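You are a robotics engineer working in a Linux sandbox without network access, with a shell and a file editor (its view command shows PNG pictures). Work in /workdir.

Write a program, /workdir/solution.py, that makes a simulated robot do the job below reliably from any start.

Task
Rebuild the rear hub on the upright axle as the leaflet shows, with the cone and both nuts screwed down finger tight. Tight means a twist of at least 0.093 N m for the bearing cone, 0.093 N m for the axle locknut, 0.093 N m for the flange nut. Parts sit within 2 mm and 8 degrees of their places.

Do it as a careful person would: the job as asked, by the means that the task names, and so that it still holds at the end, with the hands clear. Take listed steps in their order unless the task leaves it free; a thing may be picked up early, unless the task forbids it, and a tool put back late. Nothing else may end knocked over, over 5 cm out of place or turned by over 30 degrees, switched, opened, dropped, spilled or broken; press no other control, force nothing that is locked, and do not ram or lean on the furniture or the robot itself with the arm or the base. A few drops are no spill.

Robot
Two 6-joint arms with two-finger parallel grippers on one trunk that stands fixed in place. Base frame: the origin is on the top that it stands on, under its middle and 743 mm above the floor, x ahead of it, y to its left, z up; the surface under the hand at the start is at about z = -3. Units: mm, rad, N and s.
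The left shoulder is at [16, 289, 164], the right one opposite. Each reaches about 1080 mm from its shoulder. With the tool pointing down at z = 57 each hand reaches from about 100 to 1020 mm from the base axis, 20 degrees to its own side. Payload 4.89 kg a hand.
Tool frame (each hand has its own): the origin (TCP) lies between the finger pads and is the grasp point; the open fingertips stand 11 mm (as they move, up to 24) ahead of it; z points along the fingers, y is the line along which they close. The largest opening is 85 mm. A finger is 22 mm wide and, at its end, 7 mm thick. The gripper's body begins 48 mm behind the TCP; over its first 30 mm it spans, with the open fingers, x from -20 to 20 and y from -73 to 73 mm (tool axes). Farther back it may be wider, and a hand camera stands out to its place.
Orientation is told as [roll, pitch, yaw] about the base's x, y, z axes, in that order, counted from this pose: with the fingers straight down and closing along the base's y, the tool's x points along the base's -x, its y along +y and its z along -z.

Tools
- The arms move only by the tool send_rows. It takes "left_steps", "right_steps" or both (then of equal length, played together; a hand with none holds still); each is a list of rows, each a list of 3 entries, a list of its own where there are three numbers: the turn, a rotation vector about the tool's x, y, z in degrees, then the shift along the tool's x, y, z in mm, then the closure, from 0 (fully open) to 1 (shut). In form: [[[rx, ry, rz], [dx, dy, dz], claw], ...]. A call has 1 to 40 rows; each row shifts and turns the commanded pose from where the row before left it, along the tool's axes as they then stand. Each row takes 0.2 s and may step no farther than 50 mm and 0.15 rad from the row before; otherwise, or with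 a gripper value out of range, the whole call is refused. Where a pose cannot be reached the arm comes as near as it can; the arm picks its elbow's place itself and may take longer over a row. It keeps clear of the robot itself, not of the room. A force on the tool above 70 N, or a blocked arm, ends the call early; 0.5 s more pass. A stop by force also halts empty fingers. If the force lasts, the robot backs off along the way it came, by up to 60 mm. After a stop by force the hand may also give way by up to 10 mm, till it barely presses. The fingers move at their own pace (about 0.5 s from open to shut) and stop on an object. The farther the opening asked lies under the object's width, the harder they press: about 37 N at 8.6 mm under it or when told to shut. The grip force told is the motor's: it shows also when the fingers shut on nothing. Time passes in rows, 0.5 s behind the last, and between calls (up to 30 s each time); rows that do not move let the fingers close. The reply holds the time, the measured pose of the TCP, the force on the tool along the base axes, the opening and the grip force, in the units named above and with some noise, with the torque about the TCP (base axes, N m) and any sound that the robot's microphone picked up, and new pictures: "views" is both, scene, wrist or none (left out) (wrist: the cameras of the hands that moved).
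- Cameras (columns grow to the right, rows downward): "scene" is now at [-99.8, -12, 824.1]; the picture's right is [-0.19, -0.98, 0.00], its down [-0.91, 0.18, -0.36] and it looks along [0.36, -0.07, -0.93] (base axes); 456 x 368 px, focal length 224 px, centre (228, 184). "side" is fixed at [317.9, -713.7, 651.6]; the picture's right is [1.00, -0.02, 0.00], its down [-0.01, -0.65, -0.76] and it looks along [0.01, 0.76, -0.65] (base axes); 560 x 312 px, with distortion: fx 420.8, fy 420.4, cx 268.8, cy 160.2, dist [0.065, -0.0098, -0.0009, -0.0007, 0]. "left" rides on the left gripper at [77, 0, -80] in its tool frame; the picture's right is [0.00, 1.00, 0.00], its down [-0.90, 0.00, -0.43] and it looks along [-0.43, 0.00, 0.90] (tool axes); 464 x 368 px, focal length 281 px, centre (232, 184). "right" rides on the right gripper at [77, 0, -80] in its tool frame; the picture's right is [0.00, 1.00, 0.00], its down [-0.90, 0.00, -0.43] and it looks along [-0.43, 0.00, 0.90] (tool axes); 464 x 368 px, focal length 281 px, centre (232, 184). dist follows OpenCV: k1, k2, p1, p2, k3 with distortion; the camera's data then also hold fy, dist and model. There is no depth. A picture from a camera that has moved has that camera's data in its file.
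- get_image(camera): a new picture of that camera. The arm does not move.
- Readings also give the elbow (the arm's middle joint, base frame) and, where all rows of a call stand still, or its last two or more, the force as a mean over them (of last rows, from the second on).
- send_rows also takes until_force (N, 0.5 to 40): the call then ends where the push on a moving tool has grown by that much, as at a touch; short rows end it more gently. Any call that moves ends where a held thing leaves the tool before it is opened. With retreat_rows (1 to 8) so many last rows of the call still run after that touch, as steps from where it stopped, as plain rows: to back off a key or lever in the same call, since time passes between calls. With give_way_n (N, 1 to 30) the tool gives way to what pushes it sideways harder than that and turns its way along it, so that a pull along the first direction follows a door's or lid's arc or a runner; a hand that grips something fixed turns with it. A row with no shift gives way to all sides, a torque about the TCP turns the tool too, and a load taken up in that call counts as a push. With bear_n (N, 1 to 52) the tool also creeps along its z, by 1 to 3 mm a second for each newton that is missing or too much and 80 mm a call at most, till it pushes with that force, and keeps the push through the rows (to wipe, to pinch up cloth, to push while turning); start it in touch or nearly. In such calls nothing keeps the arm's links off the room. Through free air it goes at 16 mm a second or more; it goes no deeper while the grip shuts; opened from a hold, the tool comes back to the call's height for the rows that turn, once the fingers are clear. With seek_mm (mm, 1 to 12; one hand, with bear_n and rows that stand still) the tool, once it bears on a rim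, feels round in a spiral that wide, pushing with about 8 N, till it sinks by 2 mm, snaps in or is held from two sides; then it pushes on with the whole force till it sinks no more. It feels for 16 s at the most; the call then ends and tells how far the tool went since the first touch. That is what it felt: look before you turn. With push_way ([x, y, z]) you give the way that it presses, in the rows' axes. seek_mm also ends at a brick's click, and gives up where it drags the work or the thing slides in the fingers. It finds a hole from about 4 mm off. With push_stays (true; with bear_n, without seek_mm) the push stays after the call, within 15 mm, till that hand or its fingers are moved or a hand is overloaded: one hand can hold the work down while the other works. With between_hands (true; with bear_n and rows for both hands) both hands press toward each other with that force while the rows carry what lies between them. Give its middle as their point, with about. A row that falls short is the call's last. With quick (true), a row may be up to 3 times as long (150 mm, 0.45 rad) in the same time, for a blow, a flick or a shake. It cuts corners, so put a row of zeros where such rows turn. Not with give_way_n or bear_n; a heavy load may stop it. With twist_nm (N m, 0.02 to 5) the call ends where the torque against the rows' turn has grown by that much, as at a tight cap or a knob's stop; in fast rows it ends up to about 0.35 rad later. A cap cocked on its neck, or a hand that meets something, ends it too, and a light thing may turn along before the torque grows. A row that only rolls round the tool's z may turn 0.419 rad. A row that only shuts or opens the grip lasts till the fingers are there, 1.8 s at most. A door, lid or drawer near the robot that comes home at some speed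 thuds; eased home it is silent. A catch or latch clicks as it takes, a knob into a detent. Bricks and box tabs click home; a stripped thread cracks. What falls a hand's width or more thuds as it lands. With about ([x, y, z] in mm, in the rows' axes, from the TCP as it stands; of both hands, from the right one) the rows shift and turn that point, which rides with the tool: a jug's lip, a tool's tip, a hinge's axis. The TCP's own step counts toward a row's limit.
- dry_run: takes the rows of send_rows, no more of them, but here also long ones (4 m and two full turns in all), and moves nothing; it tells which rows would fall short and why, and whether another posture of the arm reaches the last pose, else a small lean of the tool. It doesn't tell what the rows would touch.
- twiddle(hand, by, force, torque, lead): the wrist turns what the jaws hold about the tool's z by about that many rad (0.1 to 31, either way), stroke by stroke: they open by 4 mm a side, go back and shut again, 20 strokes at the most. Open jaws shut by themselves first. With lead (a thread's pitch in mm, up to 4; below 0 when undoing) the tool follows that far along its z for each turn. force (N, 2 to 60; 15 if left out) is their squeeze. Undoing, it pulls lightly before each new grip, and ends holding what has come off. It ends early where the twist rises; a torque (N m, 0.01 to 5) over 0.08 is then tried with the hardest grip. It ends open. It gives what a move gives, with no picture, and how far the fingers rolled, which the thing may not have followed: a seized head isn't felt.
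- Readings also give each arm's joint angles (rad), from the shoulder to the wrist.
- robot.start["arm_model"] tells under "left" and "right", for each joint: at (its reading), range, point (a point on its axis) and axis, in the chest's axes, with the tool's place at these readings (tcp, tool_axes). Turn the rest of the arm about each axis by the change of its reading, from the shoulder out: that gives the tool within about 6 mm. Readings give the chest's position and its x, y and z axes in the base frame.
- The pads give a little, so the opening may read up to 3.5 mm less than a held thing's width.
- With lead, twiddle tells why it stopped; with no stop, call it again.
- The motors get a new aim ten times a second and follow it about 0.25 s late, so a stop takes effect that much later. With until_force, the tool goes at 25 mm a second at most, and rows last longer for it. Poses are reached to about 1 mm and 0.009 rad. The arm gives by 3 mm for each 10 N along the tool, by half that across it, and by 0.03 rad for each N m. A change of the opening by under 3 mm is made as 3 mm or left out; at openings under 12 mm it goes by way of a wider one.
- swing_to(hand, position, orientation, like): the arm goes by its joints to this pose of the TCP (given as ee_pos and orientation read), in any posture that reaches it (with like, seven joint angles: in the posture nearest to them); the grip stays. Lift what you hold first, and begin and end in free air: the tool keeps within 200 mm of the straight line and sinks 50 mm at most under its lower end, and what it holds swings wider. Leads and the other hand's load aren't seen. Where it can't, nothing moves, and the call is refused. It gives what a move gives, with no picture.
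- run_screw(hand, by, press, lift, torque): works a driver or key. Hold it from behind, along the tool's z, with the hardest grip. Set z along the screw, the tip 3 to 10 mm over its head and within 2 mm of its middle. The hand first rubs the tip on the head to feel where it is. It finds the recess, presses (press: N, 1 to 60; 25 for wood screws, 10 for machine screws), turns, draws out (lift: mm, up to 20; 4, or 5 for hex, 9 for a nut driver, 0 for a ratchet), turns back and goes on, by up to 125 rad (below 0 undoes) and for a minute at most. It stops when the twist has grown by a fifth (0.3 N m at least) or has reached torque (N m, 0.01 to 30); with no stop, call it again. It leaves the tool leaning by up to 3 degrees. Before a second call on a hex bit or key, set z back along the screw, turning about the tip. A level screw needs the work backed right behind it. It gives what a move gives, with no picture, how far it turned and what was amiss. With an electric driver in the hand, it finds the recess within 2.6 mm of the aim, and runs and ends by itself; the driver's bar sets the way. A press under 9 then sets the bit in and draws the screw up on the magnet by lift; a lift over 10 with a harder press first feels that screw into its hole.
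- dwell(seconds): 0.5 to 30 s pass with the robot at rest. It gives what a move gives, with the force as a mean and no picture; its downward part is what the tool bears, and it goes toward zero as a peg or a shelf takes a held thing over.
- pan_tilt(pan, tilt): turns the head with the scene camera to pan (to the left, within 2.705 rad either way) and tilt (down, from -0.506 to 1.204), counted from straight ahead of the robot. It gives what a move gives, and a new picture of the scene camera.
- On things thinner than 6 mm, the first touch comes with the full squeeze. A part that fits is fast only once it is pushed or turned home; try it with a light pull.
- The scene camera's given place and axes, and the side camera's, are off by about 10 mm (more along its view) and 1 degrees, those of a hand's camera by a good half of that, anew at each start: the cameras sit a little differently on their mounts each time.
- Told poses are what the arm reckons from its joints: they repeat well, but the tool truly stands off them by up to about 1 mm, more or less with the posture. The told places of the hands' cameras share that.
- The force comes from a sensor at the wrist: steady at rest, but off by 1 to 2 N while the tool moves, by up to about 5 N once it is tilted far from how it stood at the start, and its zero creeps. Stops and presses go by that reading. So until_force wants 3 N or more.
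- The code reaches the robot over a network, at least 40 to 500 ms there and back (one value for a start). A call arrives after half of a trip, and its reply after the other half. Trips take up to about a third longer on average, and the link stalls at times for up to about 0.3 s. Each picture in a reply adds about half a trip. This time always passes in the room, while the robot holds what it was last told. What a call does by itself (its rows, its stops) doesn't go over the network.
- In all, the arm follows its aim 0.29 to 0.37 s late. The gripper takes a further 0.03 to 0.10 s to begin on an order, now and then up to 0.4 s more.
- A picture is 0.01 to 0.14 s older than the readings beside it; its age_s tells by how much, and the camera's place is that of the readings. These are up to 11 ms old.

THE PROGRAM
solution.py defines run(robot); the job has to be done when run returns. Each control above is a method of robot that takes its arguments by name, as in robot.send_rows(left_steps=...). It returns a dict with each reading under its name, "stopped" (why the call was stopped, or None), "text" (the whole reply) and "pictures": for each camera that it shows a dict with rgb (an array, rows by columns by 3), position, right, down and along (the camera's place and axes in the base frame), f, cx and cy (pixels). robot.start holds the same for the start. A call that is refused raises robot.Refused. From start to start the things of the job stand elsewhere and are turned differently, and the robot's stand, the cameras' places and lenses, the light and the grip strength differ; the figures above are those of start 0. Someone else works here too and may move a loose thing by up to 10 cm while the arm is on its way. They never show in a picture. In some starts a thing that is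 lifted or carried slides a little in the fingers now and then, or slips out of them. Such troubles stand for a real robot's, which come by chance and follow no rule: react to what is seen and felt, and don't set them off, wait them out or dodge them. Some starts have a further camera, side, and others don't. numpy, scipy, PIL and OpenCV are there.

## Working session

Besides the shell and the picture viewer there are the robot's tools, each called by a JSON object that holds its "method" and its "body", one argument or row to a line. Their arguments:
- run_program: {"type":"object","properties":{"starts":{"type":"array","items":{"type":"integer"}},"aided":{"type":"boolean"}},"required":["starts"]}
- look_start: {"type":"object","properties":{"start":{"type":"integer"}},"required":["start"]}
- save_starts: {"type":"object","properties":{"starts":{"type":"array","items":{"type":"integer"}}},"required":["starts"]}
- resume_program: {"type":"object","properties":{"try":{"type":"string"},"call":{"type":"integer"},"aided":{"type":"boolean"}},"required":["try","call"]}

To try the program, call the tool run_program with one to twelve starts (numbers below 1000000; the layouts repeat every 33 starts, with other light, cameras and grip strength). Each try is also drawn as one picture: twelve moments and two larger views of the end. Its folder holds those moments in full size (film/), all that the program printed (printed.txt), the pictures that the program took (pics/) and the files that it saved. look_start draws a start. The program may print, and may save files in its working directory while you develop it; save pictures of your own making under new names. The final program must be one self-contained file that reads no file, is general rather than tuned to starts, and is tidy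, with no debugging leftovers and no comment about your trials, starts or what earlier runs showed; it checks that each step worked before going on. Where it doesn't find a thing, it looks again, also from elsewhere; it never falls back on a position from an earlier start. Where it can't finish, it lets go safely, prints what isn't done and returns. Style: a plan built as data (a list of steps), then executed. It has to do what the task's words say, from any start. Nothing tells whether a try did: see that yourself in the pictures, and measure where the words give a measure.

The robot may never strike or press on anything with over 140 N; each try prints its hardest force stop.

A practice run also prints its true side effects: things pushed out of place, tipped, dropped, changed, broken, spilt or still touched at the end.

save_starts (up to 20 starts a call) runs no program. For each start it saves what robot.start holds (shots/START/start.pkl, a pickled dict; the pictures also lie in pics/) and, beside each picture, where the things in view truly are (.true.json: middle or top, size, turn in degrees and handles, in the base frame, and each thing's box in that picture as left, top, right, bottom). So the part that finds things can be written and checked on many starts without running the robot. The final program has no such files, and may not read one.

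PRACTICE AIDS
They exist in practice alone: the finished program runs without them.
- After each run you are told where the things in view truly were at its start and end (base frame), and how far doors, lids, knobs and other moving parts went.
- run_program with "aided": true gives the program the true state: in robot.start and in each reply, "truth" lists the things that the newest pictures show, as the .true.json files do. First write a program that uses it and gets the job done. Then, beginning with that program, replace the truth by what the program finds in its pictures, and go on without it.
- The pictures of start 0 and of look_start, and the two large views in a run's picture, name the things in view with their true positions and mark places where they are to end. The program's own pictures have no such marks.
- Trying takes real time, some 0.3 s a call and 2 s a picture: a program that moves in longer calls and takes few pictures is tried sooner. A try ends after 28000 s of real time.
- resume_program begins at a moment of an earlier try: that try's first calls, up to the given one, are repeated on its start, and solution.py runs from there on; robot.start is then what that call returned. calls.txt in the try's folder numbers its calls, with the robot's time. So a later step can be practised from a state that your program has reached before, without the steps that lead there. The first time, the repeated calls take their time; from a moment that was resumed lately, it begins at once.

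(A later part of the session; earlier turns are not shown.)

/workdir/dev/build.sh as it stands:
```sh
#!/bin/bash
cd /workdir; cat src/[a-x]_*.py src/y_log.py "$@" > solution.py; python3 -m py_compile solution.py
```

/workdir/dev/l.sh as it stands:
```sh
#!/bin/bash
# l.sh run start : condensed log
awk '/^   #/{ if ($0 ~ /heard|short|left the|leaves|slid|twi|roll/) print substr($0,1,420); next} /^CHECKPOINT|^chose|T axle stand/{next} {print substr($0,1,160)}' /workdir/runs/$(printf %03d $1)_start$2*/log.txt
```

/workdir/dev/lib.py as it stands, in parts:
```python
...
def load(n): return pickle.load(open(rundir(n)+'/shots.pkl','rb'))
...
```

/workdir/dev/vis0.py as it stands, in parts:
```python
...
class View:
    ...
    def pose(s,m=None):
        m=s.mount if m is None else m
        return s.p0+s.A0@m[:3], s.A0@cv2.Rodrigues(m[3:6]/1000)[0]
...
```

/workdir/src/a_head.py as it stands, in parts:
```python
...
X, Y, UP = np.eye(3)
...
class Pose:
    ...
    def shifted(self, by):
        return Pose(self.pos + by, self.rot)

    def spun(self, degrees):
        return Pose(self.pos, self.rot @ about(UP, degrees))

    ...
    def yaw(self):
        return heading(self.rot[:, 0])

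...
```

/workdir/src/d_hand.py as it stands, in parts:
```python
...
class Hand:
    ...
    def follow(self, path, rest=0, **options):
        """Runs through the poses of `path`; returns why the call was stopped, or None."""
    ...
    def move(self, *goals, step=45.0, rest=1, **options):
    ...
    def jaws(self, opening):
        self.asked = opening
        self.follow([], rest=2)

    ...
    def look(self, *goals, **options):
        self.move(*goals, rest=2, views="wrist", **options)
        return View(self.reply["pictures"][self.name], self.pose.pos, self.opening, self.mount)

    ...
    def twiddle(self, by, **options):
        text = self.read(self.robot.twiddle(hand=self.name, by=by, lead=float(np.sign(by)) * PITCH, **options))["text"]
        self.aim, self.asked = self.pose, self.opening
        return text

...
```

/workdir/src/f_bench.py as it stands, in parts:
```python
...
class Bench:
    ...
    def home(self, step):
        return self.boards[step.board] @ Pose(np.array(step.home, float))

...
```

```bash
cd /workdir && dev/l.sh 24 22
```

```text
mount [ 6.2  -3.29 13.9   5.49  1.3  -9.71] [ 259.8  -216.59    0.87] -9.85 0.99
axle [275.74  -7.11 192.29] [-1.65 -1.49 -0.58] 0.68 0.09
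mount [ 0.76 -0.17  2.06  6.33  2.13  2.18] [292.49 209.68   1.  ] -7.27 0.87
axle [275.6   -7.27 192.88] [-0.74  0.86 -0.12] 0.7 0.13
sighted hub shell [316.68 270.27  41.  ] 0.0 0.62
sighted freehub body [407.6  276.53  14.75] 18.0 0.75
sighted bearing cone [ 148.   -212.      0.85] 180.0 0.76
===== lower dust seal
peg [-0.35 -0.28  0.73] 0.66
still there [-1.15  0.06  0.  ] 0.73
grasped 28.8 24.4
inhand 17 kept [0.4 0.1 0. ] 0.63 moved [-15.7   0.   -3. ] 13 0.83 TRUE off [ 0.1 -0.3 -1.2] tilt 1 0
inhand 18 kept [ 0.3 -0.   0. ] 0.56 moved [-3.3 -0.1  5. ] -1 0.7 TRUE off [ 0.2 -0.2 -0.5] tilt 1 0
inhand 19 kept [ 0.  -0.1  0. ] 0.67 moved [-0.2 -0.1  0.2] 0 0.67 TRUE off [-4.9 -0.3  1.7] tilt 1 0
entered [ 0.35  0.2  -2.87]
inhand 20 kept [ 0.1 -0.1  0. ] 0.67 moved [ 0.3 -0.1 -0.3] 0 0.67 TRUE off [-5.   0.   1.5] tilt 2 0
down [ -0.15   0.22 155.68] [ 0.6 -0.5  0.7]
down [ 0.93  0.84 52.37] [ 0.1 -1.  -0.1]
down [ 5.12  0.11 -2.42] [ 2.4 -2.9 20.5]
seen [-0.21  0.63  0.  ] 0.57
   T dust seal [ 0.4   0.27 44.12] 0 -91.0 [42.12 47.12]
===== lower ball cage
peg [-0.27 -0.29  0.41] 0.49
still there [-0.5   0.07  0.  ] 0.48
grasped 25.6 24.6
inhand 27 kept [0.2 0.3 0. ] 0.27 moved [-14.9  -0.1  -1.4] 11 0.86 TRUE off [ 0.6 -0.1 -0.5] tilt 0 0
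inhand 28 kept [ 0.3 -0.2  0. ] 0.41 moved [-2.5 -0.1  4.6] 1 0.6 TRUE off [-0.  -0.5 -1. ] tilt 0 0
inhand 29 kept [-0. -0. -0.] 0.58 moved [ 1.6 -0.2 -2.2] 1 0.59 TRUE off [-4.8 -0.6  1.7] tilt 1 0
blocked [-0.16  0.12 -1.62]
entered [  5.23  -0.03 -80.9 ]
inhand 30 kept [-0.   0.2 -0. ] 0.2 moved [ 4.6 -0.2 -6.3] -6 0.44 TRUE off [-4.7  0.3  1.9] tilt 15 2
none [inf inf inf inf inf inf inf inf inf inf]
TROUBLE the right hand cannot get there
seen [ 0.36  0.41 -1.38] 0.38
===== hub shell
recognised [317.   270.57  41.33] 0.1 0.65 [] TRUE off [-0.  -0.6 -0.3] tilt 0
still there [-0.39  0.33  0.  ] 0.52
grasped 18.8 24.0
inhand 38 kept [ 0.  0. -0.] 0.48 moved [-0.   0.  -0.3] -1 0.5 TRUE off [ 0.  -0.6 -0.3] tilt 0 0
inhand 39 kept [-0.  0.  0.] 0.45 moved [-0.2 -0.   0.1] -1 0.47 TRUE off [ 0.6 -0.5 -0. ] tilt 0 0
entered [ 0.28 -0.44 -4.16]
inhand 40 kept [-0.1  0.  -0. ] 0.44 moved [-0.2  0.  -0.1] -1 0.46 TRUE off [ 0.3 -0.4 -0.8] tilt 0 0
down [-1.22 -0.34 -0.46] [ 1.1 -0.3  0.9]
seen [-0.72 -0.18 -0.79] 0.61
   T hub shell [-0.6  -0.73 87.12] 0 63.0 [ 47.12 127.12]
===== wide shim
peg [-0.41 -0.35  1.1 ] 0.76
still there [-0.88  0.1   0.  ] 0.67
grasped 36.8 24.1
inhand 47 kept [ 0.4 -0.   0. ] 0.65 moved [ 0.4 -0.1  0.2] 0 0.68 TRUE off [ 0.7 -0.1 -1. ] tilt 0 0
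inhand 48 kept [ 0.4 -0.1  0. ] 0.72 moved [ 1.3 -0.1 -1.1] 0 0.74 TRUE off [ 0.2 -0.6 -0.9] tilt 0 0
entered [ 0.35 -0.09 -3.99]
inhand 49 kept [ 0.5 -0.   0. ] 0.72 moved [ 1.2 -0.  -0.9] 1 0.74 TRUE off [ 0.  -0.7 -0.9] tilt 0 0
down [-0.45 -0.19  5.31] [ 0.3 -0.6  1.2]
seen [-0.59 -0.12  0.14] 0.65
   T wide shim [ -0.6   -0.73 118.12] 0 -90.0 [117.12 119.12]
===== freehub body
recognised [407.08 275.91  14.59] 17.84 0.66 [] TRUE off [0.9 0.1 0.4] tilt 18
still there [-0.02 -0.12  0.  ] 0.71
grasped 34.4 24.9
inhand 57 kept [ 0. -0.  0.] 0.66 moved [-0.2  0.   0.2] 0 0.66 TRUE off [ 0.9 -0.1  0.4] tilt 18 18
   # 145 r 431.7 [413.8 274.9 151.6] F [-0.2  0.6  0.2] Tz 0.03 o 26.0 0.0 stopped in row 5 (right hand): the held thing left the tool; the commanded pose is now the measured one
TROUBLE the right hand did not get to its place: stopped in row 5 (right hand): the held thing left the tool; the commanded pose is now the measured one
felt -5.13 [-0.2  0.  -0.2] 23.9
recognised [404.76 269.83  13.14] 109.59 0.25 [] TRUE off [39.2  8.2 -3.1] tilt 92
guess [443.87 279.06  10.7 ] 90.0 0.65 TRUE off [18.  -1.1 -0.7] tilt 92
recognised [443.74 277.83  10.81] 92.12 0.55 [] TRUE off [ 0.3  0.2 -0.8] tilt 92
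none [inf inf inf inf inf inf inf inf inf inf]
TROUBLE the right hand cannot get there
recognised [443.84 278.02  10.13] 92.24 0.53 [] TRUE off [ 0.2 -0.  -0.1] tilt 92
still there [0.33 0.05 0.  ] 0.54
grasped 34.0 22.2
inhand 74 kept [-0.1  0.1 -0. ] 0.58 moved [-0.2  0.1 -0.2] -1 0.58 TRUE off [ 0.1 -0.5 -1.1] tilt 92 92
inhand 75 kept [-0.3  0.1  0. ] 0.53 moved [-1.1 -0.   1.4] 0 0.58 TRUE off [ 0.8 -0.1 -0. ] tilt 0 0
entered [-0.92  0.01 -3.62]
inhand 76 kept [-0.3  0.1  0. ] 0.5 moved [-1.  -0.   1.4] 1 0.56 TRUE off [ 1.2 -0.1  0.4] tilt 0 0
down [-1.22 -0.32  0.18] [0.3 1.7 1. ]
felt 0.36 [0.8 0.3 0.4] 23.7
   T freehub body [ -0.74  -0.89 137.46] 0 146.0 [119.46 155.46]
===== upper ball cage
peg [-0.59 -0.13  0.37] 0.49
still there [-0.19 -0.19  0.  ] 0.49
grasped 26.5 30.6
inhand 81 kept [0.1 0.1 0. ] 0.41 moved [-1.6 -0.2  2.3] -6 0.51 TRUE off [ 0.1 -0.3 -0.3] tilt 0 0
inhand 82 kept [ 0. -0. -0.] 0.39 moved [-2.8 -0.2  3.4] -8 0.51 TRUE off [-0.9 -0.5 -0.4] tilt 0 0
inhand 83 kept [-0.  -0.1 -0. ] 0.45 moved [ 1.5 -0.1 -2.1] 2 0.49 TRUE off [-2.8 -0.1  3.7] tilt 8 0
entered [ 0.17  0.15 -3.36]
inhand 84 kept [-0.  0. -0.] 0.38 moved [ 0.7 -0.2 -1.1] -1 0.48 TRUE off [-2.9 -0.1  3.7] tilt 8 0
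down [0.57 0.05 5.74] [1.8 0.4 1.3]
seen [ 0.12 -0.35 -0.12] 0.35
   T ball cage [ -0.74  -0.89 149.46] 0 -103.0 [146.46 152.46]
===== bearing cone
recognised [ 147.63 -212.46    1.35] 179.13 0.64 [] TRUE off [-0.6 -0.5 -1.4] tilt 180
still there [-0.11  0.25  0.  ] 0.57
grasped 19.2 30.9
inhand 92 kept [-0.2  0.  -0. ] 0.62 moved [-2.9 -0.2  2.5] -1 0.7 TRUE off [-0.8 -0.5 -1.3] tilt 180 180
recognised [ 140.92 -150.08    1.  ] 96.38 0.47 [] TRUE off [0.1 0.1 0. ] tilt 97
still there [ 0.35 -0.22  0.  ] 0.37
grasped 16.4 19.6
inhand 97 kept [-0.2  0.1 -0. ] 0.32 moved [-2.7 -0.2  2.5] -1 0.53 TRUE off [ 0.2 -0.2 -0. ] tilt 96 96
   # 275 l 748.7 [ 157.6 -144.6  256.2] F [ 0.3 -0.5  0.5] Tz -0.04 o 9.2 0.1 heard: thud stopped in row 9 (left hand): the held thing left the tool; the commanded pose is now the measured one
TROUBLE the left hand did not get to its place: stopped in row 9 (left hand): the held thing left the tool; the commanded pose is now the measured one
felt -4.24 [0.3 0.5 0.6] 12.5
recognised [ 147.58 -156.51   21.46] 129.36 0.12 [] TRUE off [-58.6  -5.5 -21.5] tilt 180
guess [  90.   -161.74    0.85] 180.0 0.63 TRUE off [-1.  -0.3 -9.7] tilt 180
recognised [  89.62 -161.48    1.11] 178.76 0.64 [] TRUE off [-0.6 -0.5 -1.1] tilt 180
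still there [ 0.05 -0.48  0.  ] 0.69
grasped 19.2 30.7
inhand 111 kept [ 0.4 -0.   0.1] 0.68 moved [-0.2 -0.   0.9] -1 0.72 TRUE off [-0.4 -0.5 -1.1] tilt 180 180
recognised [ 140.41 -149.81    1.2 ] 96.58 0.49 [] TRUE off [ 0.6 -0.2 -0.2] tilt 97
still there [0.4  0.18 0.  ] 0.38
grasped 16.0 19.5
inhand 116 kept [-0.2  0.1 -0. ] 0.33 moved [-2.6 -0.2  2.4] 0 0.51 TRUE off [ 0.5  0.1 -0.2] tilt 97 97
inhand 117 kept [0.2 0.1 0. ] 0.41 moved [-2.5 -0.1  0.7] -12 0.72 TRUE off [ 0.7 -0.7  0.3] tilt 1 0
inhand 118 kept [-0.1 -0.1 -0. ] 0.64 moved [ 0.7 -0.1 -1. ] 0 0.68 TRUE off [-1.6 -0.1 -1.6] tilt 13 0
blocked [-0.07  0.18  2.23]
entered [ 2.82 -0.16 -5.05]
inhand 119 kept [-0.  -0.1  0. ] 0.64 moved [-0.1 -0.1  0.1] 0 0.63 TRUE off [-1.3  0.3 -0.4] tilt 10 2
down [ 2.72 -0.16 47.15] [1.8 1.5 1.3]
down [ 0.97 -0.01  5.67] [1.9 1.6 0.9]
felt 5.06 [1.3 0.3 0.5] 12.5
   # 355 l 977.4 [275.4  -7.6 176.4] F [ 1.  -0.3  0.1] Tz -0.01 o 25.2 0.1 fingers rolled: 16.005 strokes: 6
felt 2.26 [1.2 0.  0.8] 12.5
   # 362 l 1041.1 [276.   -7.6 175.4] F [ 1.   0.3 -0.5] Tz -0.01 o 25.2 0.0 fingers rolled: 10.734 strokes: 6 stopped: the twist at the wrist rose to the torque asked for
felt 0.66 [ 1.  -0.1  0.6] 12.5
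twists [0.09 0.16 0.08 0.13 0.12 0.08 0.06 0.08] 0.0 30.7
   T bearing cone [  0.26   0.11 158.  ] 0 -28.0 [149. 166.]
```

```bash
cd /workdir && grep -n "=====" runs/024_start0/log.txt; awk '/===== lower ball/{f=1} f' runs/024_start0/log.txt | cut -c1-220 | head -50
```

```text
27:===== lower dust seal
72:===== lower ball cage
===== lower ball cage
CHECKPOINT 1 45
   # 46 dry True [218.86 212.26  70.6 ] 0.0
chose 0.0 0.0 0.5 0.5 0.5
   # 47 r 188.3 [219.6 211.9  70.2] F [-0.3  0.   0.1] Tz 0.01 o 85.0 0.2
   # 48 dry True [218.86 212.26  70.6 ] 80.0
chose 80.0 0.0 0.5 0.58 0.58
   # 49 r 193.2 [219.6 212.   70.1] F [ 0.3  0.2 -0.2] Tz 0.0 o 85.0 0.0
peg [-0.07  0.39  0.45] 0.45
   # 50 dry True [218.86 212.26  70.6 ] -80.0
chose -80.0 0.0 0.51 0.59 0.59
   # 51 r 201.1 [219.9 212.   69.5] F [0.5 0.5 0.2] Tz 0.0 o 85.0 0.0
recognised [218.83 212.53  18.3 ] 1.47 0.52 [] TRUE off [ 0.2 -0.5 -1.3] tilt 0
   # 52 dry True [218.38 205.2   37.36] 86.68
chose 86.68 36.0 0.0 0.35 0.35
   # 53 r 210.1 [217.5 210.2  66.5] F [1.2 1.3 0.1] Tz -0.03 o 37.1 0.1 the right forearm leant on something, up to 47 N hardest press of base, trunk or arm so far: 33 N stops so far: 1 stopped in row 24 (right hand): th
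TROUBLE the right hand did not get to its place: stopped in row 24 (right hand): the arm was blocked (forearm on something outside); the commanded pose is now the measured one
   # 54 r 211.4 [217.4 210.   66.2] F [ 1.1  0.7 -0.6] Tz -0.01 o 37.1 0.0 the right forearm leant on something, up to 13 N hardest press of base, trunk or arm so far: 33 N stops so far: 1
   # 55 r 212.7 [217.4 210.1  66.2] F [ 1.   0.8 -0.2] Tz -0.02 o 37.1 0.1 hardest press of base, trunk or arm so far: 33 N stops so far: 1
   # 56 r 215.2 [217.7 209.9 242.9] F [ 0.9  1.  -0.5] Tz -0.03 o 37.1 0.0 hardest press of base, trunk or arm so far: 33 N stops so far: 1
   # 57 dry True [218.81 212.56  71.5 ] 0.0
chose 0.0 0.0 0.5 0.5 0.5
   # 58 r 220.3 [219.3 212.   71.1] F [ 0.2 -0.1  0.2] Tz 0.04 o 84.6 0.1 hardest press of base, trunk or arm so far: 33 N stops so far: 1
   # 59 dry True [218.81 212.56  71.5 ] 80.0
chose 80.0 0.0 0.5 0.58 0.58
   # 60 r 225.1 [219.3 212.   71. ] F [0.3 0.5 0. ] Tz 0.0 o 84.6 0.0 hardest press of base, trunk or arm so far: 33 N stops so far: 1
peg [ 0.04 -0.31 -0.53] 0.47
   # 61 dry True [217.22 205.05  36.83] 77.27
chose 77.27 36.0 0.0 0.44 0.44
   # 62 r 227.3 [220.8 213.3  72.7] F [ 1.   0.  -0.1] Tz 0.03 o 37.4 0.0 the right forearm leant on something, up to 66 N hardest press of base, trunk or arm so far: 64 N stops so far: 2 stopped in row 6 (right hand): t
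TROUBLE the right hand did not get to its place: stopped in row 6 (right hand): the arm was blocked; the commanded pose is now the measured one
   # 63 r 228.7 [220.9 213.5  72.8] F [ 1.1  0.3 -0.1] Tz 0.03 o 37.4 0.1 the right forearm leant on something, up to 5 N hardest press of base, trunk or arm so far: 64 N stops so far: 2
   # 64 r 229.9 [221.  213.5  72.7] F [ 1.1  0.2 -0.1] Tz 0.03 o 37.4 0.0 the right forearm leant on something, up to 5 N hardest press of base, trunk or arm so far: 64 N stops so far: 2
   # 65 r 232.2 [220.8 213.5 243.5] F [ 0.9  1.  -0.3] Tz 0.02 o 37.4 0.0 the right forearm leant on something, up to 5 N hardest press of base, trunk or arm so far: 64 N stops so far: 2
   # 66 dry True [218.85 212.25  70.97] 0.0
chose 0.0 0.0 0.5 0.5 0.5
   # 67 r 238.6 [219.1 212.5  70.8] F [ 0.2 -0.1 -0.1] Tz 0.02 o 85.0 0.0 hardest press of base, trunk or arm so far: 64 N stops so far: 2
   # 68 dry True [218.85 212.25  70.97] 80.0
chose 80.0 0.0 0.5 0.58 0.58
   # 69 r 243.4 [219.3 212.6  70.7] F [ 0.5  0.2 -0.3] Tz 0.01 o 85.0 0.0 hardest press of base, trunk or arm so far: 64 N stops so far: 2
peg [ 0.1   0.27 -0.14] 0.48
   # 70 dry True [217.33 205.32  36.68] 77.27
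chose 77.27 36.0 0.0 0.45 0.45
   # 71 r 245.7 [219.4 212.6  73.9] F [ 1.2  0.4 -0.1] Tz 0.05 o 37.8 0.1 the right forearm leant on something, up to 73 N hardest press of base, trunk or arm so far: 70 N stops so far: 3 stopped in row 6 (right hand): t
TROUBLE the right hand did not get to its place: stopped in row 6 (right hand): the arm was blocked (forearm on something outside); the commanded pose is now the measured one
   # 72 r 247.0 [219.8 212.5  73.8] F [1.2 0.2 0.1] Tz 0.06 o 37.8 0.0 the right forearm leant on something, up to 11 N hardest press of base, trunk or arm so far: 70 N stops so far: 3
   # 73 r 248.3 [219.8 212.5  73.8] F [1.1 0.2 0. ] Tz 0.05 o 37.8 0.0 the right forearm leant on something, up to 6 N hardest press of base, trunk or arm so far: 70 N stops so far: 3
   # 74 r 250.6 [220.1 213.4 243.3] F [ 1.1 -0.1 -0.1] Tz 0.04 o 37.8 0.1 the right forearm leant on something, up to 5 N hardest press of base, trunk or arm so far: 70 N stops so far: 3
   # 75 dry True [218.95 212.51  70.82] 0.0
chose 0.0 0.0 0.5 0.5 0.5
```

View /workdir/runs/024_start0/film.png

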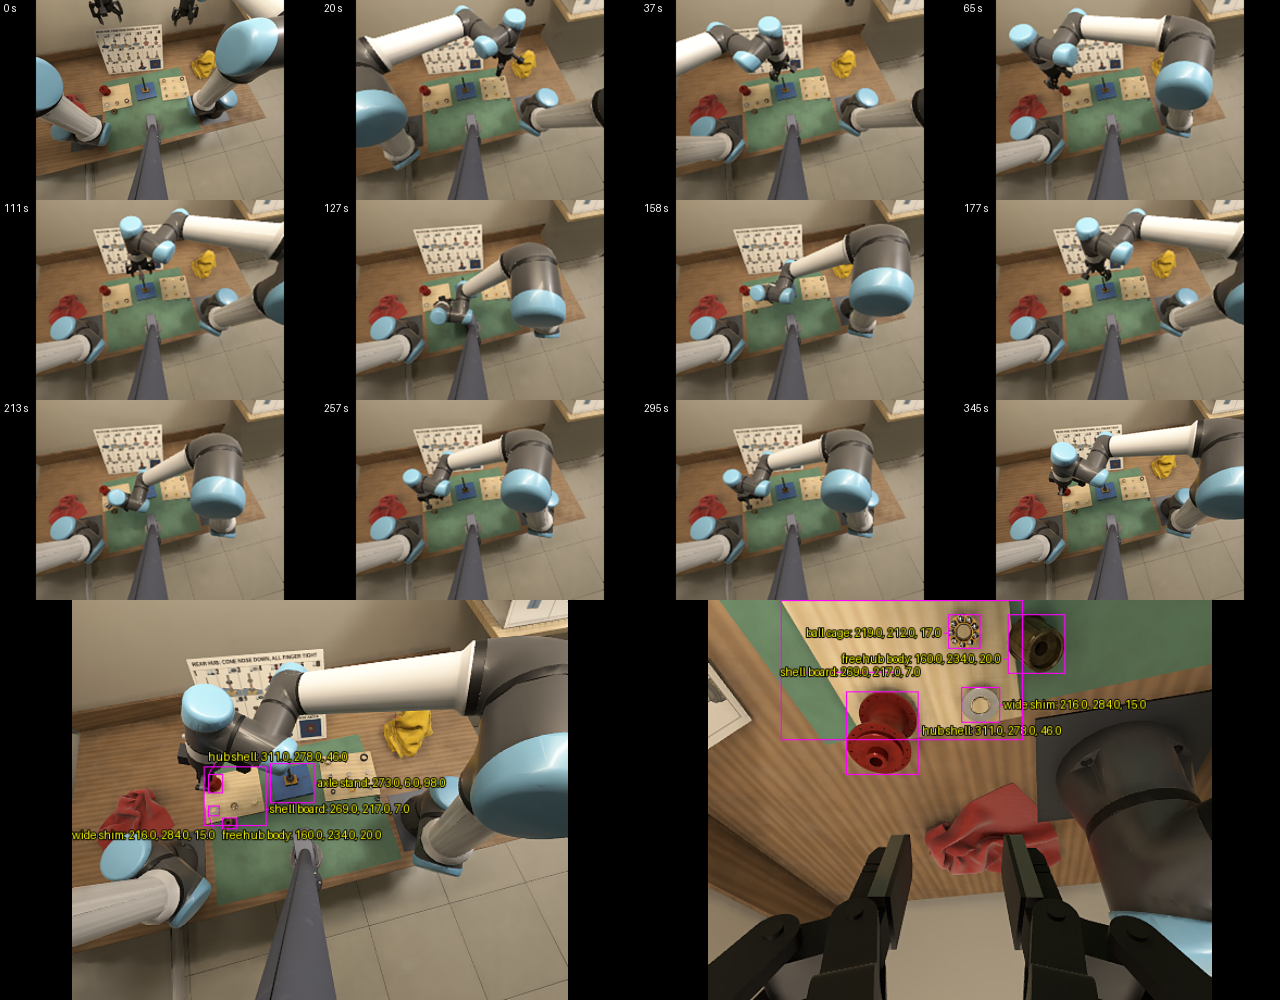

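```bash
cd /workdir && for s in 4 26 7 9; do echo "--- $s"; dev/l.sh 24 $s | grep -v "^inhand\|^still\|^mount\|^axle\|^sighted\|^entered\|^grasped" | cut -c1-150; done
```

```text
--- 4
===== lower dust seal
peg [ 0.13 -0.34  0.48] 0.66
down [ 0.14 -0.77  8.48] [1.6 0.9 0.3]
down [-0.25  0.39  0.49] [1.  0.4 1.7]
seen [-0.37  0.16 -1.46] 0.56
   T dust seal [-0.33  0.64 45.28] 0 -151.0 [42.28 48.28]
===== lower ball cage
peg [ 0.34 -0.02  0.31] 0.54
down [-1.1   0.58 87.5 ] [-0.8  2.3 -0.9]
down [-0.99  0.64  3.74] [-1.7  2.1  1.7]
seen [ 0.23 -0.73  4.96] 0.37
   T ball cage [ 1.67 -1.36 56.28] 11 -135.0 [50.28 62.28]
===== hub shell
recognised [349.86 348.79  40.8 ] 0.14 0.63 [] TRUE off [0.1 0.2 0.2] tilt 0
down [ 1.16 -0.66  0.  ] [ 1.4 -0.2  1.3]
seen [ 0.61 -0.02 -0.43] 0.59
   T hub shell [ 0.67  0.64 88.28] 0 122.0 [ 48.28 128.28]
===== wide shim
peg [ 0.11 -0.03  0.81] 0.76
down [0.44 0.41 4.89] [1.  0.4 1.1]
seen [0.55 0.36 1.02] 0.65
   T wide shim [  0.67   0.64 119.28] 0 -90.0 [118.28 120.28]
===== freehub body
recognised [206.56 162.7    9.28] 0.45 0.64 [] TRUE off [0.4 0.3 0.7] tilt 0
down [ 0.39  0.52 -0.51] [ 0.8 -0.3  1.2]
felt 0.53 [0.6 0.8 1. ] 23.9
   T freehub body [  0.67   0.64 137.91] 0 -108.0 [119.91 155.91]
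===== upper ball cage
peg [-0.14 -0.03  0.44] 0.48
down [-0.2   0.06  9.1 ] [0.1 0.4 0.8]
seen [0.32 0.21 2.06] 0.36
   T ball cage [  0.51   0.71 149.35] 0 -90.0 [146.35 152.35]
===== bearing cone
recognised [189.7  -95.17   1.68] 0.24 0.69 [] TRUE off [ 0.3  0.2 -0.7] tilt 0
down [ 0.1  -0.09  5.01] [-0.7  0.4  0.3]
felt 4.65 [-0.4 -0.6  0.4] 12.5
   # 202 l 640.2 [318.6  67.1 177.7] F [-0.4 -0.3 -0.2] Tz 0.03 o 25.2 0.0 fingers rolled: 16.005 strokes: 7
felt 2.25 [-0.1  0.4  0.9] 12.5
   # 209 l 688.6 [318.8  67.3 176.3] F [-0.4  0.4  0.4] Tz 0.03 o 25.2 0.1 fingers rolled: 8.255 strokes: 5 stopped: the twist at the wrist rose to th
felt 0.85 [-0.7  0.1  1.2] 12.0
twists [0.09 0.12 0.16 0.14] 0.03 41.0
   T bearing cone [  0.51  -0.29 157.75] 0 -168.0 [148.75 165.75]
--- 26
===== lower dust seal
peg [ 0.21 -0.33  0.52] 0.62
down [ 0.54 -0.02  7.09] [-2.2  0.9  2.1]
down [ 0.01  0.51 -0.13] [-2.3 -0.1  3.5]
seen [-0.21  0.71  0.32] 0.6
   T dust seal [ 0.2   0.37 44.35] 0 179.0 [41.35 46.35]
===== lower ball cage
peg [ 0.08 -0.32  0.45] 0.44
recognised [237.08 104.49  14.48] 2.14 0.49 [] TRUE off [-0.1 -0.5 -0.5] tilt 0
down [ 1.92  0.39 -1.4 ] [-2.   1.5  1. ]
seen [-0.1   0.43  0.08] 0.44
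   T ball cage [-0.8  -0.63 54.35] 0 -90.0 [50.35 57.35]
===== hub shell
recognised [336.28 159.74  42.81] 0.17 0.62 [] TRUE off [-0.3 -0.7 -0.8] tilt 0
down [-0.57 -0.04 -0.45] [-1.8  0.8  2.1]
seen [-0.82  0.84 -0.59] 0.57
   T hub shell [-0.8   0.37 87.35] 0 -98.0 [ 47.35 127.35]
===== wide shim
peg [-0.   -0.36  0.73] 0.69
down [-0.36  0.2   5.91] [-1.2  0.5  1.8]
seen [-0.77  0.14  0.97] 0.65
   T wide shim [ -0.8   -0.63 118.35] 0 -90.0 [117.35 119.35]
===== freehub body
recognised [137.36  27.01  11.4 ] 0.32 0.6 [] TRUE off [ 0.6 -1.  -0.4] tilt 0
down [-0.32 -0.13 -0.2 ] [ 0.6 -0.5  0.9]
felt 0.3 [ 0.6 -0.9  0.5] 23.5
   T freehub body [ -0.8   -0.63 137.14] 0 -95.0 [119.14 155.14]
===== upper ball cage
peg [-0.28  0.26  0.51] 0.54
down [0.11 0.1  6.11] [1. 0. 1.]
seen [-0.36  0.17  0.68] 0.42
   T ball cage [ -0.83  -0.25 149.41] 0 -92.0 [146.41 152.41]
===== bearing cone
guess [ 716.75 -254.     20.42] 90.0 0.57 TRUE off [-362.8  241.8  -18.4] tilt 97
none [inf inf inf inf inf inf inf inf inf inf]
none [inf inf inf inf inf inf inf inf inf inf]
guess [720.49 -80.49  12.42] 90.0 0.55 TRUE off [-366.5   68.3  -10.4] tilt 97
none [inf inf inf inf inf inf inf inf inf inf]
none [inf inf inf inf inf inf inf inf inf inf]
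guess [ 700.98 -253.25   20.42] 90.0 0.53 TRUE off [-347.   241.1  -18.4] tilt 97
none [inf inf inf inf inf inf inf inf inf inf]
none [inf inf inf inf inf inf inf inf inf inf]
guess [ 207.09 -236.09   13.13] 18.0 0.51 TRUE off [146.9 217.8  -2.7] tilt 97
recognised [ 208.6  -234.5     9.71] 18.49 0.41 [0.6960578985730316] TRUE off [145.4 213.5  -7.7] tilt 97
guess [353.25 -18.98   2.47] 0.0 0.47 TRUE off [ 0.8 -2.   8.4] tilt 97
recognised [354.11 -20.32   3.28] 94.52 0.45 [] TRUE off [-0.1 -0.7 -1.3] tilt 97
blocked [-0.01 -0.19  0.61]
blocked [ 0.14 -0.08 -0.19]
down [ 0.41  0.25 45.51] [ 3.7 -1.9 -0.7]
down [2.23 0.01 4.44] [ 2.6 -1.6 -1. ]
felt 4.51 [0.3 0.1 0.7] 12.0
   # 265 l 800.7 [ 267.2 -106.4  179. ] F [ 0.3 -0.1  0.1] Tz -0.01 o 25.2 0.0 fingers rolled: 16.005 strokes: 6
felt 1.81 [0.6 0.4 0.8] 12.0
   # 272 l 855.8 [ 267.8 -106.7  176.8] F [ 0.4  0.  -0.5] Tz -0.01 o 25.2 0.0 fingers rolled: 8.657 strokes: 5 stopped: the twist at the wrist rose t
felt 0.41 [ 0.4 -0.2  0.4] 12.5
twists [0.05 0.15 0.17] 0.02 41.6
   T bearing cone [  0.17  -0.25 158.12] 0 -70.0 [149.12 166.12]
--- 7
===== lower dust seal
peg [ 0.03 -0.17  0.98] 0.67
down [0.94 0.59 9.05] [-2.  -0.1  0.6]
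down [0.04 0.03 3.67] [-1.2 -0.3 -0.4]
down [0.38 0.04 0.32] [-1.7  0.3  1.1]
seen [-0.23  0.23 -1.31] 0.57
   T dust seal [ 0.1   1.16 44.39] 0 -122.0 [41.39 46.39]
===== lower ball cage
peg [ 0.35 -0.46  0.11] 0.55
down [ 0.78 -0.34 -0.42] [-1.3  0.3  1. ]
seen [0.27 0.15 0.66] 0.5
   T ball cage [ 0.1   0.16 54.39] 0 -120.0 [50.39 57.39]
===== hub shell
recognised [389.8  307.93  47.55] 0.28 0.66 [] TRUE off [ 0.2  0.1 -0.5] tilt 0
down [-0.73 -0.7  -0.36] [ 1.9 -1.9  0.3]
seen [ 0.23  0.08 -0.25] 0.62
   T hub shell [ 0.29 -0.44 87.35] 0 2.0 [ 47.35 127.35]
===== wide shim
peg [ 0.14 -0.22  0.95] 0.76
down [0.32 0.49 4.63] [-1.1 -0.3  0.3]
seen [0.08 0.08 0.39] 0.66
   T wide shim [  0.1    0.16 118.39] 0 -90.0 [117.39 119.39]
===== freehub body
recognised [415.54 131.46  25.42] 0.19 0.67 [] TRUE off [-0.5  0.5 -0.4] tilt 0
down [ 0.31  0.46 -0.47] [-0.1  0.2  0.7]
felt 0.14 [ 0.2 -0.1  1. ] 24.0
   T freehub body [  0.1    0.16 137.29] 0 -170.0 [119.29 155.29]
===== upper ball cage
peg [-0.49 -0.31  0.3 ] 0.51
down [ 0.16 -0.29  7.06] [-0.4  0.8  1.6]
seen [0.33 0.3  1.5 ] 0.4
   T ball cage [  0.29   0.56 149.35] 0 -105.0 [146.35 152.35]
===== bearing cone
none [inf inf inf inf inf inf inf inf inf inf]
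none [inf inf inf inf inf inf inf inf inf inf]
guess [ 222.29 -167.48   26.03] 18.0 0.52 TRUE off [4.4 0.5 9.4] tilt 0
recognised [ 224.34 -167.13   27.38] 0.16 0.72 [0.4101568616381435] TRUE off [-0.3  0.1 -0.4] tilt 0
down [-0.06 -0.07  5.38] [0.7 0.4 1.3]
felt 4.55 [0.  0.4 0.8] 12.3
   # 225 l 718.5 [318.2  22.6 183.5] F [0.4 0.3 0.2] Tz 0.0 o 25.3 0.0 fingers rolled: 16.005 strokes: 7
felt 2.05 [0.4 0.3 0.7] 12.3
   # 232 l 765.6 [318.7  22.3 182.7] F [ 0.2  0.2 -0.2] Tz 0.01 o 25.3 0.1 fingers rolled: 8.325 strokes: 5 stopped: the twist at the wrist rose to th
felt 0.55 [0.3 0.3 1.1] 12.3
twists [0.11 0.12 0.19] 0.01 29.6
   T bearing cone [  0.29  -0.44 157.96] 0 -159.0 [148.96 165.96]
--- 9
===== lower dust seal
peg [-0.23 -0.25  0.96] 0.65
down [ 2.02 -0.35  7.49] [1.1 1.3 0.9]
down [ 6.08 -2.52  4.15] [ 0.3  1.5 -1. ]
down [ 4.27 -0.88 -1.13] [0.9 1.9 0.6]
seen [-0.01  0.22  1.61] 0.57
   T dust seal [-0.07  0.51 46.96] 10 -107.0 [41.96 52.96]
===== lower ball cage
peg [-0.27 -0.14  0.5 ] 0.51
down [-0.02  0.57  0.79] [ 0.9  1.3 -0.3]
seen [0.05 0.45 0.19] 0.51
   T ball cage [-0.07  0.51 54.96] 1 -120.0 [50.96 57.96]
===== hub shell
recognised [420.35 279.36  41.79] 0.02 0.65 [] TRUE off [-0.3 -0.4  0.2] tilt 0
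down [-0.79  0.44  3.26] [ 2.3  1.  -0.2]
down [-0.23  1.38 -0.61] [1.  0.3 1.1]
seen [-0.36  0.71 -0.67] 0.61
   T hub shell [-1.07  0.51 87.96] 0 -117.0 [ 47.96 127.96]
===== wide shim
peg [-0.32 -0.4   0.75] 0.76
down [0.89 0.35 5.27] [1.  0.5 0.2]
seen [-0.22  0.39  0.38] 0.63
   T wide shim [ -1.07   0.51 118.96] 0 -90.0 [117.96 119.96]
===== freehub body
recognised [524.5  260.79  10.79] 0.21 0.64 [] TRUE off [0.5 0.2 0.2] tilt 0
down [-0.24  0.08 -0.5 ] [0.  0.4 0.7]
felt 0.42 [0.  0.1 0.8] 23.5
   T freehub body [ -0.02   0.   137.38] 0 -155.0 [119.38 155.38]
===== upper ball cage
peg [0.09 0.68 0.5 ] 0.55
down [0.4  0.   8.43] [0.1 0.6 1.3]
seen [-0.11 -0.03  0.87] 0.44
   T ball cage [  0.98   0.   149.38] 0 -90.0 [146.38 152.38]
===== bearing cone
recognised [ 213.8  -117.89    2.4 ] 0.51 0.69 [] TRUE off [ 0.2 -0.1 -0.4] tilt 0
down [-0.03  0.    5.04] [0.  0.1 0.7]
felt 4.28 [0.2 0.4 0.6] 12.5
   # 205 l 628.3 [336.9  24.  178.5] F [0.  0.3 0.3] Tz 0.01 o 25.2 0.1 fingers rolled: 16.005 strokes: 7
felt 1.78 [-0.1  0.1  0.6] 12.5
   # 212 l 683.0 [336.9  24.3 177.2] F [ 0.3 -0.1  0.5] Tz 0.01 o 25.2 0.1 fingers rolled: 9.285 strokes: 6 stopped: the twist at the wrist rose to th
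felt 0.28 [ 0.  -0.1  1. ] 12.5
twists [0.04 0.04 0.05 0.1  0.08 0.06 0.08 0.04 0.05 0.05 0.09 0.07 0.08 0.1  0.15] 0.02 28.6
   T bearing cone [ -0.02   0.   157.18] 0 -151.0 [149.18 166.18]
```

```bash
cd /workdir && python3 - <<'P'
import pickle,numpy as np
s=pickle.load(open('shots/0/start.pkl','rb'))
m=s['arm_model']['right']
for k,v in m.items(): print(k,v)
print(s['right_elbow'], s['right_joint angles'])
P
grep -h "leant\|hardest" runs/024_start{4,7,9,22,26}/log.txt | head
```

```text
at [-0.01501, 0.00663, 0.0, 1.73556, 1.74289, 1.57045, -0.01553]
range [[-2.96706, 2.96706], [-1.65806, 1.95477], [0.0, 0.0], [0.03491, 2.86234], [-1.15192, 4.76475], [-2.96706, 2.96706], [-3.05433, 3.05433]]
point [[60.0, -420.0, 0.0], [62.1, -282.0, 0.0], [62.1, -282.0, 0.0], [62.9, -413.0, 425.0], [449.1, -418.8, 358.2], [451.0, -291.8, 358.2], [551.1, -293.3, 258.2]]
axis [[0.0, 0.0, 1.0], [0.015, 0.9999, 0.0], [0.0, 0.0, 0.0], [0.015, 0.9999, 0.0], [-0.015, -0.9999, 0.0], [-0.9999, 0.015, -0.0007], [0.0007, 0.0003, -1.0]]
slides [False, False, False, False, False, False, False]
tcp [551.2, -293.3, 116.2]
tool_axes [[-1.0, -0.0005, -0.0007], [-0.0005, 1.0, 0.0003], [0.0007, 0.0003, -1.0]]
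[63.2, -413.0, 589.0] [-0.016, 0.007, 0.0, 1.735, 1.744, 1.571, -0.016]
```

```bash
cd /workdir && for s in 9 22; do awk '/rose to/{f=1} f' runs/024_start$s/log.txt | cut -c1-120; done
```

```text
   # 212 l 683.0 [336.9  24.3 177.2] F [ 0.3 -0.1  0.5] Tz 0.01 o 25.2 0.1 fingers rolled: 9.285 strokes: 6 stopped: the
   # 213 l 684.2 [337.1  24.  196. ] F [ 0.1 -0.3  0. ] Tz 0.0 o 25.2 0.0
   # 214 l 685.5 [337.1  24.  195.9] F [ 0.1 -0.5 -0.1] Tz 0.0 o 12.5 0.1
   # 215 l 689.8 [336.9  24.2 184.3] F [ 0.  -0.1  1. ] Tz 0.01 o 12.5 0.1 stopped in row 19 (left hand): the force on t
felt 0.28 [ 0.  -0.1  1. ] 12.5
   # 216 l 690.9 [337.   24.5 188. ] F [ 0.2 -0.1  0.2] Tz 0.01 o 12.5 0.2
   # 217 l 692.1 [337.   24.5 188. ] F [ 0.  -0.3  0. ] Tz 0.0 o 27.3 0.0
   # 218 l 693.4 [337.2  24.  176.6] F [0.2 0.2 0.1] Tz 0.02 o 27.3 0.1
   # 219 l 694.6 [337.2  23.9 176.8] F [-0.5 -0.5  0.8] Tz 0.02 o 15.9 29.2
   # 220 l 699.3 [337.2  23.9 176.8] F [-0.4 -0.3  0.6] Tz 0.06 o 15.9 28.6
   # 221 l 703.6 [337.1  23.9 176.8] F [-0.5 -0.5  0.6] Tz 0.06 o 15.9 29.0
   # 222 l 707.9 [337.2  23.9 176.8] F [-0.4 -0.3  0.5] Tz 0.07 o 15.9 29.2
   # 223 l 712.1 [337.1  23.9 176.8] F [ 1.3 -0.9  0.4] Tz 0.12 o 16.5 28.5
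   # 224 l 716.8 [337.1  23.9 176.8] F [-0.8  0.3  1.3] Tz 0.1 o 16.5 28.9
   # 225 l 722.6 [337.1  24.  176.8] F [-1.3  0.   1.2] Tz 0.08 o 16.5 29.2
   # 226 l 727.7 [337.1  24.  176.8] F [ 0.8 -0.1  0.2] Tz 0.1 o 16.5 28.8
   # 227 l 733.6 [337.1  24.1 176.8] F [-0.4 -0.1  0.8] Tz 0.06 o 16.5 29.2
   # 228 l 737.9 [337.1  24.1 176.8] F [-0.9  0.2  1.7] Tz 0.07 o 16.5 29.0
   # 229 l 742.1 [337.1  24.2 176.8] F [-0.7 -0.1  1. ] Tz 0.07 o 16.5 28.7
   # 230 l 746.4 [337.1  24.  176.8] F [-0.4 -0.5  0.4] Tz 0.11 o 16.5 29.0
   # 231 l 750.7 [337.1  24.1 176.8] F [-0.4  0.1  1.1] Tz 0.09 o 16.5 28.6
   # 232 l 754.9 [337.1  24.  176.8] F [-0.9 -0.2  1.1] Tz 0.1 o 15.9 28.8
   # 233 l 759.2 [337.2  24.1 176.8] F [-0.1  0.2  0.5] Tz 0.12 o 15.9 28.3
   # 234 l 764.3 [337.2  24.2 176.8] F [-0.6  0.6  1.6] Tz 0.17 o 16.5 28.6
twists [0.04 0.04 0.05 0.1  0.08 0.06 0.08 0.04 0.05 0.05 0.09 0.07 0.08 0.1  0.15] 0.02 28.6
   # 235 l 765.5 [337.2  24.2 176.8] F [ 0.  -0.2  0.6] Tz 0.02 o 27.3 0.1
   # 236 l 767.2 [337.   24.3 237.2] F [-0.1 -0.3 -0.2] Tz -0.01 o 27.3 0.1
   T bearing cone [ -0.02   0.   157.18] 0 -151.0 [149.18 166.18]
   # 237 l 768.9 [336.6  23.6 330.1] F [-0.2  0.1  0. ] Tz 0.0 o 27.3 0.1
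   # 362 l 1041.1 [276.   -7.6 175.4] F [ 1.   0.3 -0.5] Tz -0.01 o 25.2 0.0 fingers rolled: 10.734 strokes: 6 stopped: 
   # 363 l 1042.4 [275.8  -7.2 194.2] F [ 0.6  0.5 -0.5] Tz -0.03 o 25.2 0.0
   # 364 l 1043.6 [275.8  -7.2 194.2] F [ 0.7  0.4 -0.6] Tz -0.03 o 12.5 0.0
   # 365 l 1047.9 [275.8  -6.7 182.6] F [ 1.  -0.1  0.6] Tz 0.0 o 12.5 0.1 stopped in row 18 (left hand): the force on t
felt 0.66 [ 1.  -0.1  0.6] 12.5
   # 366 l 1048.9 [275.6  -6.7 186.7] F [ 0.6 -0.1 -0.4] Tz -0.02 o 12.5 0.1
   # 367 l 1050.2 [275.6  -6.7 186.6] F [ 0.3  0.  -0.8] Tz -0.01 o 27.2 0.0
   # 368 l 1051.4 [275.8  -7.7 175. ] F [0.4 0.6 0.1] Tz 0.0 o 27.2 0.0
   # 369 l 1052.6 [276.2  -7.4 175.1] F [2.3 2.8 0.5] Tz 0.01 o 16.0 30.7
   # 370 l 1059.3 [276.2  -7.5 175.1] F [0.2 1.  2.4] Tz 0.09 o 16.0 30.7
   # 371 l 1065.5 [276.3  -7.5 175.1] F [0.5 0.5 2.6] Tz 0.16 o 16.4 30.2
   # 372 l 1069.8 [276.3  -7.6 175.1] F [0.2 0.4 2.4] Tz 0.08 o 16.4 30.7
   # 373 l 1074.0 [276.2  -7.7 175.1] F [0.8 1.  0. ] Tz 0.13 o 16.4 30.9
   # 374 l 1078.3 [276.1  -7.7 175.1] F [ 0.5  0.2 -0.1] Tz 0.12 o 16.4 30.8
   # 375 l 1082.5 [276.1  -7.8 175.1] F [ 1.   0.7 -0.5] Tz 0.08 o 16.4 30.4
   # 376 l 1086.8 [276.   -7.8 175.1] F [0.9 1.1 2.7] Tz 0.06 o 16.4 30.6
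   # 377 l 1091.0 [276.   -7.8 175.1] F [ 0.6 -0.2  0.1] Tz 0.08 o 16.0 30.7
twists [0.09 0.16 0.08 0.13 0.12 0.08 0.06 0.08] 0.0 30.7
   # 378 l 1092.3 [276.   -7.8 175.1] F [ 0.7 -0.1 -0.2] Tz 0.0 o 27.2 0.1
   # 379 l 1093.9 [275.7  -7.3 234.9] F [ 0.9  0.1 -0.2] Tz -0.02 o 27.2 0.0
   T bearing cone [  0.26   0.11 158.  ] 0 -28.0 [149. 166.]
   # 380 l 1095.6 [275.3  -6.9 329.3] F [ 0.9  0.7 -0.3] Tz -0.02 o 27.2 0.1
```

```bash
cd /workdir && sed -n 205,222p runs/024_start9/calls.txt | cut -c1-100; cat > dev/t1.py <<'P'

def run(robot):
    h=Hand(robot,'left')
    def T():
        r=robot.get_image(camera='left')
        d={t['name']:t for t in r['truth'] if np.linalg.norm(np.array(t['centre'][:2])-h.pose.pos[:2])<20}
        return [(d[n]['yaw'] if n in d else None) for n in ('bearing cone','freehub body','hub shell')]
    print(T(), h.yaw(h.pose))
    h.jaws(0)
    print(T(), h.opening, h.squeeze)
    for i in range(40):
        h.follow([h.aim.spun(0.3*r) for r in range(1,11)])
        a=h.torque[2]; o=h.opening
        t=T()
        h.follow([],rest=4)
        print(round(h.yaw(h.pose)),a,h.torque[2],o,*t)
    h.jaws(40); print(T())
    v=h.look(h.aim.shifted(25*UP))
P
dev/build.sh dev/t1.py
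```

```text
205 628.3 s twiddle
206 629.6 s send_rows
207 630.8 s send_rows
208 634.6 s send_rows
209 635.7 s send_rows
210 637.0 s send_rows
211 638.2 s send_rows
212 683.0 s twiddle
213 684.2 s send_rows
214 685.5 s send_rows
215 689.8 s send_rows
216 690.9 s send_rows
217 692.1 s send_rows
218 693.4 s send_rows
219 694.6 s send_rows
220 699.3 s send_rows
221 703.6 s send_rows
222 707.9 s send_rows
```

{"method": "resume_program", "body": {
  "try": "024_start9",
  "call": 218,
  "aided": true
}}

```text
start 9: the program ran to its end; ended at 867 s after 126 calls; force stops 0; side effects: none; picture: runs/025_start9/film.png
truly, at the start (base frame, mm): hub shell middle [420.0, 279.0, 42.0], turned -95.0 degrees; freehub body middle [525.0, 261.0, 11.0], turned -176.0 degrees; wide shim middle [326.0, 297.0, 11.0], turned -95.0 degrees; ball cage middle [320.0, 226.0, 14.0], turned -95.0 degrees; dust seal middle [314.0, 160.0, 13.0], turned -95.0 degrees; ball cage middle [374.0, -107.0, 14.0], turned -90.0 degrees; dust seal middle [373.0, -243.0, 13.0], turned -90.0 degrees; axle spacer middle [314.0, -107.0, 14.0], turned -90.0 degrees; thin washer middle [314.0, -175.0, 11.0], turned -90.0 degrees; thin washer middle [313.0, -243.0, 11.0], turned -90.0 degrees; serrated washer middle [254.0, -175.0, 12.0], turned -90.0 degrees; bearing cone middle [214.0, -118.0, 2.0], turned -76.0 degrees; axle locknut middle [254.0, -107.0, 13.0], turned -90.0 degrees; flange nut middle [253.0, -243.0, 16.0], turned -90.0 degrees; hub leaflet middle [598.0, -46.0, 126.0], turned -95.0 degrees; shell board middle [370.0, 223.0, 3.0], turned -95.0 degrees
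truly, at the end (base frame, mm): hub shell middle [337.0, 25.0, 80.0], turned -155.0 degrees; freehub body middle [337.0, 25.0, 130.0], turned 160.0 degrees; wide shim middle [338.0, 25.0, 111.0], turned -131.0 degrees; ball cage middle [337.0, 25.0, 47.0], turned -141.0 degrees; dust seal middle [338.0, 24.0, 38.0], turned -108.0 degrees; ball cage middle [338.0, 24.0, 142.0], turned -141.0 degrees; dust seal middle [373.0, -243.0, 13.0], turned -90.0 degrees; axle spacer middle [314.0, -107.0, 14.0], turned -90.0 degrees; thin washer middle [314.0, -175.0, 11.0], turned -90.0 degrees; thin washer middle [313.0, -243.0, 11.0], turned -90.0 degrees; serrated washer middle [254.0, -175.0, 12.0], turned -90.0 degrees; bearing cone middle [337.0, 24.0, 151.0], turned -161.0 degrees; axle locknut middle [254.0, -107.0, 13.0], turned -90.0 degrees; flange nut middle [253.0, -243.0, 16.0], turned -90.0 degrees; axle stand middle [337.0, 24.0, 94.0], turned -97.0 degrees; nut board middle [314.0, -175.0, 3.0], turned -90.0 degrees
[-105.0, -155.0, -117.0] -44.6907080202042
[-105.0, -155.0, -117.0] 15.9 28.6
-48 0.11 0.03 15.9 -108.0 -157.0 -119.0
-51 0.08 0.02 15.9 -110.0 -159.0 -120.0
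-54 0.07 0.05 15.9 -112.0 -160.0 -121.0
-57 0.04 0.04 15.9 -115.0 -162.0 -123.0
-60 0.11 0.05 15.9 -117.0 -164.0 -124.0
-63 0.1 0.05 15.9 -120.0 -165.0 -125.0
-66 0.1 0.06 16.5 -123.0 -167.0 -127.0
-69 0.11 0.05 16.5 -125.0 -169.0 -128.0
-72 0.13 0.06 16.5 -127.0 -171.0 -130.0
-75 0.12 0.07 16.5 -130.0 -173.0 -131.0
-78 0.12 0.07 16.5 -132.0 -174.0 -133.0
-81 0.12 0.05 16.5 -134.0 -176.0 -134.0
-84 0.12 0.07 16.5 -136.0 -178.0 -136.0
-87 0.12 0.03 16.5 -137.0 -179.0 -137.0
-90 0.13 0.04 16.5 -139.0 179.0 -138.0
-93 0.13 0.06 16.5 -141.0 178.0 -139.0
-96 0.14 0.05 16.5 -142.0 177.0 -140.0
-99 0.1 0.06 16.5 -144.0 175.0 -142.0
-102 0.08 0.03 16.5 -145.0 174.0 -142.0
-105 0.11 0.09 16.5 -145.0 174.0 -143.0
-108 0.11 0.05 16.5 -146.0 173.0 -143.0
-111 0.09 0.07 16.5 -146.0 173.0 -144.0
-114 0.09 0.04 15.9 -147.0 173.0 -144.0
-117 0.09 0.06 15.9 -147.0 172.0 -144.0
-120 0.1 0.07 15.9 -148.0 171.0 -145.0
-123 0.12 0.08 16.5 -150.0 170.0 -146.0
-126 0.13 0.08 16.5 -151.0 169.0 -147.0
-129 0.16 0.11 16.5 -153.0 167.0 -148.0
-132 0.14 0.08 16.5 -154.0 166.0 -150.0
-135 0.13 0.1 16.5 -156.0 165.0 -151.0
-138 0.15 0.1 16.5 -157.0 164.0 -151.0
-141 0.14 0.09 16.5 -158.0 163.0 -152.0
-144 0.15 0.08 16.5 -158.0 163.0 -152.0
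-147 0.09 0.06 16.5 -159.0 162.0 -153.0
-150 0.12 0.07 16.5 -159.0 162.0 -153.0
-153 0.07 0.03 16.5 -159.0 162.0 -153.0
-156 0.11 0.02 16.5 -159.0 162.0 -153.0
-159 0.12 0.08 15.9 -159.0 161.0 -153.0
-162 0.15 0.09 15.9 -160.0 161.0 -154.0
-165 0.14 0.07 16.5 -161.0 160.0 -154.0
[-161.0, 160.0, -155.0]
```

```bash
cd /workdir && cat > dev/t1.py <<'P'

def run(robot):
    h=Hand(robot,'left')
    def T():
        r=robot.get_image(camera='left')
        d={t['name']:t for t in r['truth'] if np.linalg.norm(np.array(t['centre'][:2])-h.pose.pos[:2])<20}
        return [(d[n]['yaw'] if n in d else None) for n in ('bearing cone','freehub body','hub shell')]
    print(T(), h.yaw(h.pose)); home=h.pose
    for tq in (0.15,0.2,0.3,0.5):
        t=h.twiddle(3,torque=tq,force=40)
        print(tq,T(),h.pose.pos,h.reply['clock'],[l for l in t.split('\n') if 'roll' in l or 'stopp' in l or 'heard' in l])
        h.move(home)
    for k in range(2):
      h.move(home.spun(-90)); h.jaws(0)
      for i in range(10):
        s=h.follow([h.aim.spun(1.0*r) for r in range(1,11)],twist_nm=0.2)
        print(round(h.yaw(h.pose)),h.torque[2],h.opening,*T(),(s or '')[:90])
      h.jaws(27)
    h.jaws(40); print(T())
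    v=h.look(h.aim.shifted(25*UP))
P
dev/build.sh dev/t1.py
```

```text
(no output)
```

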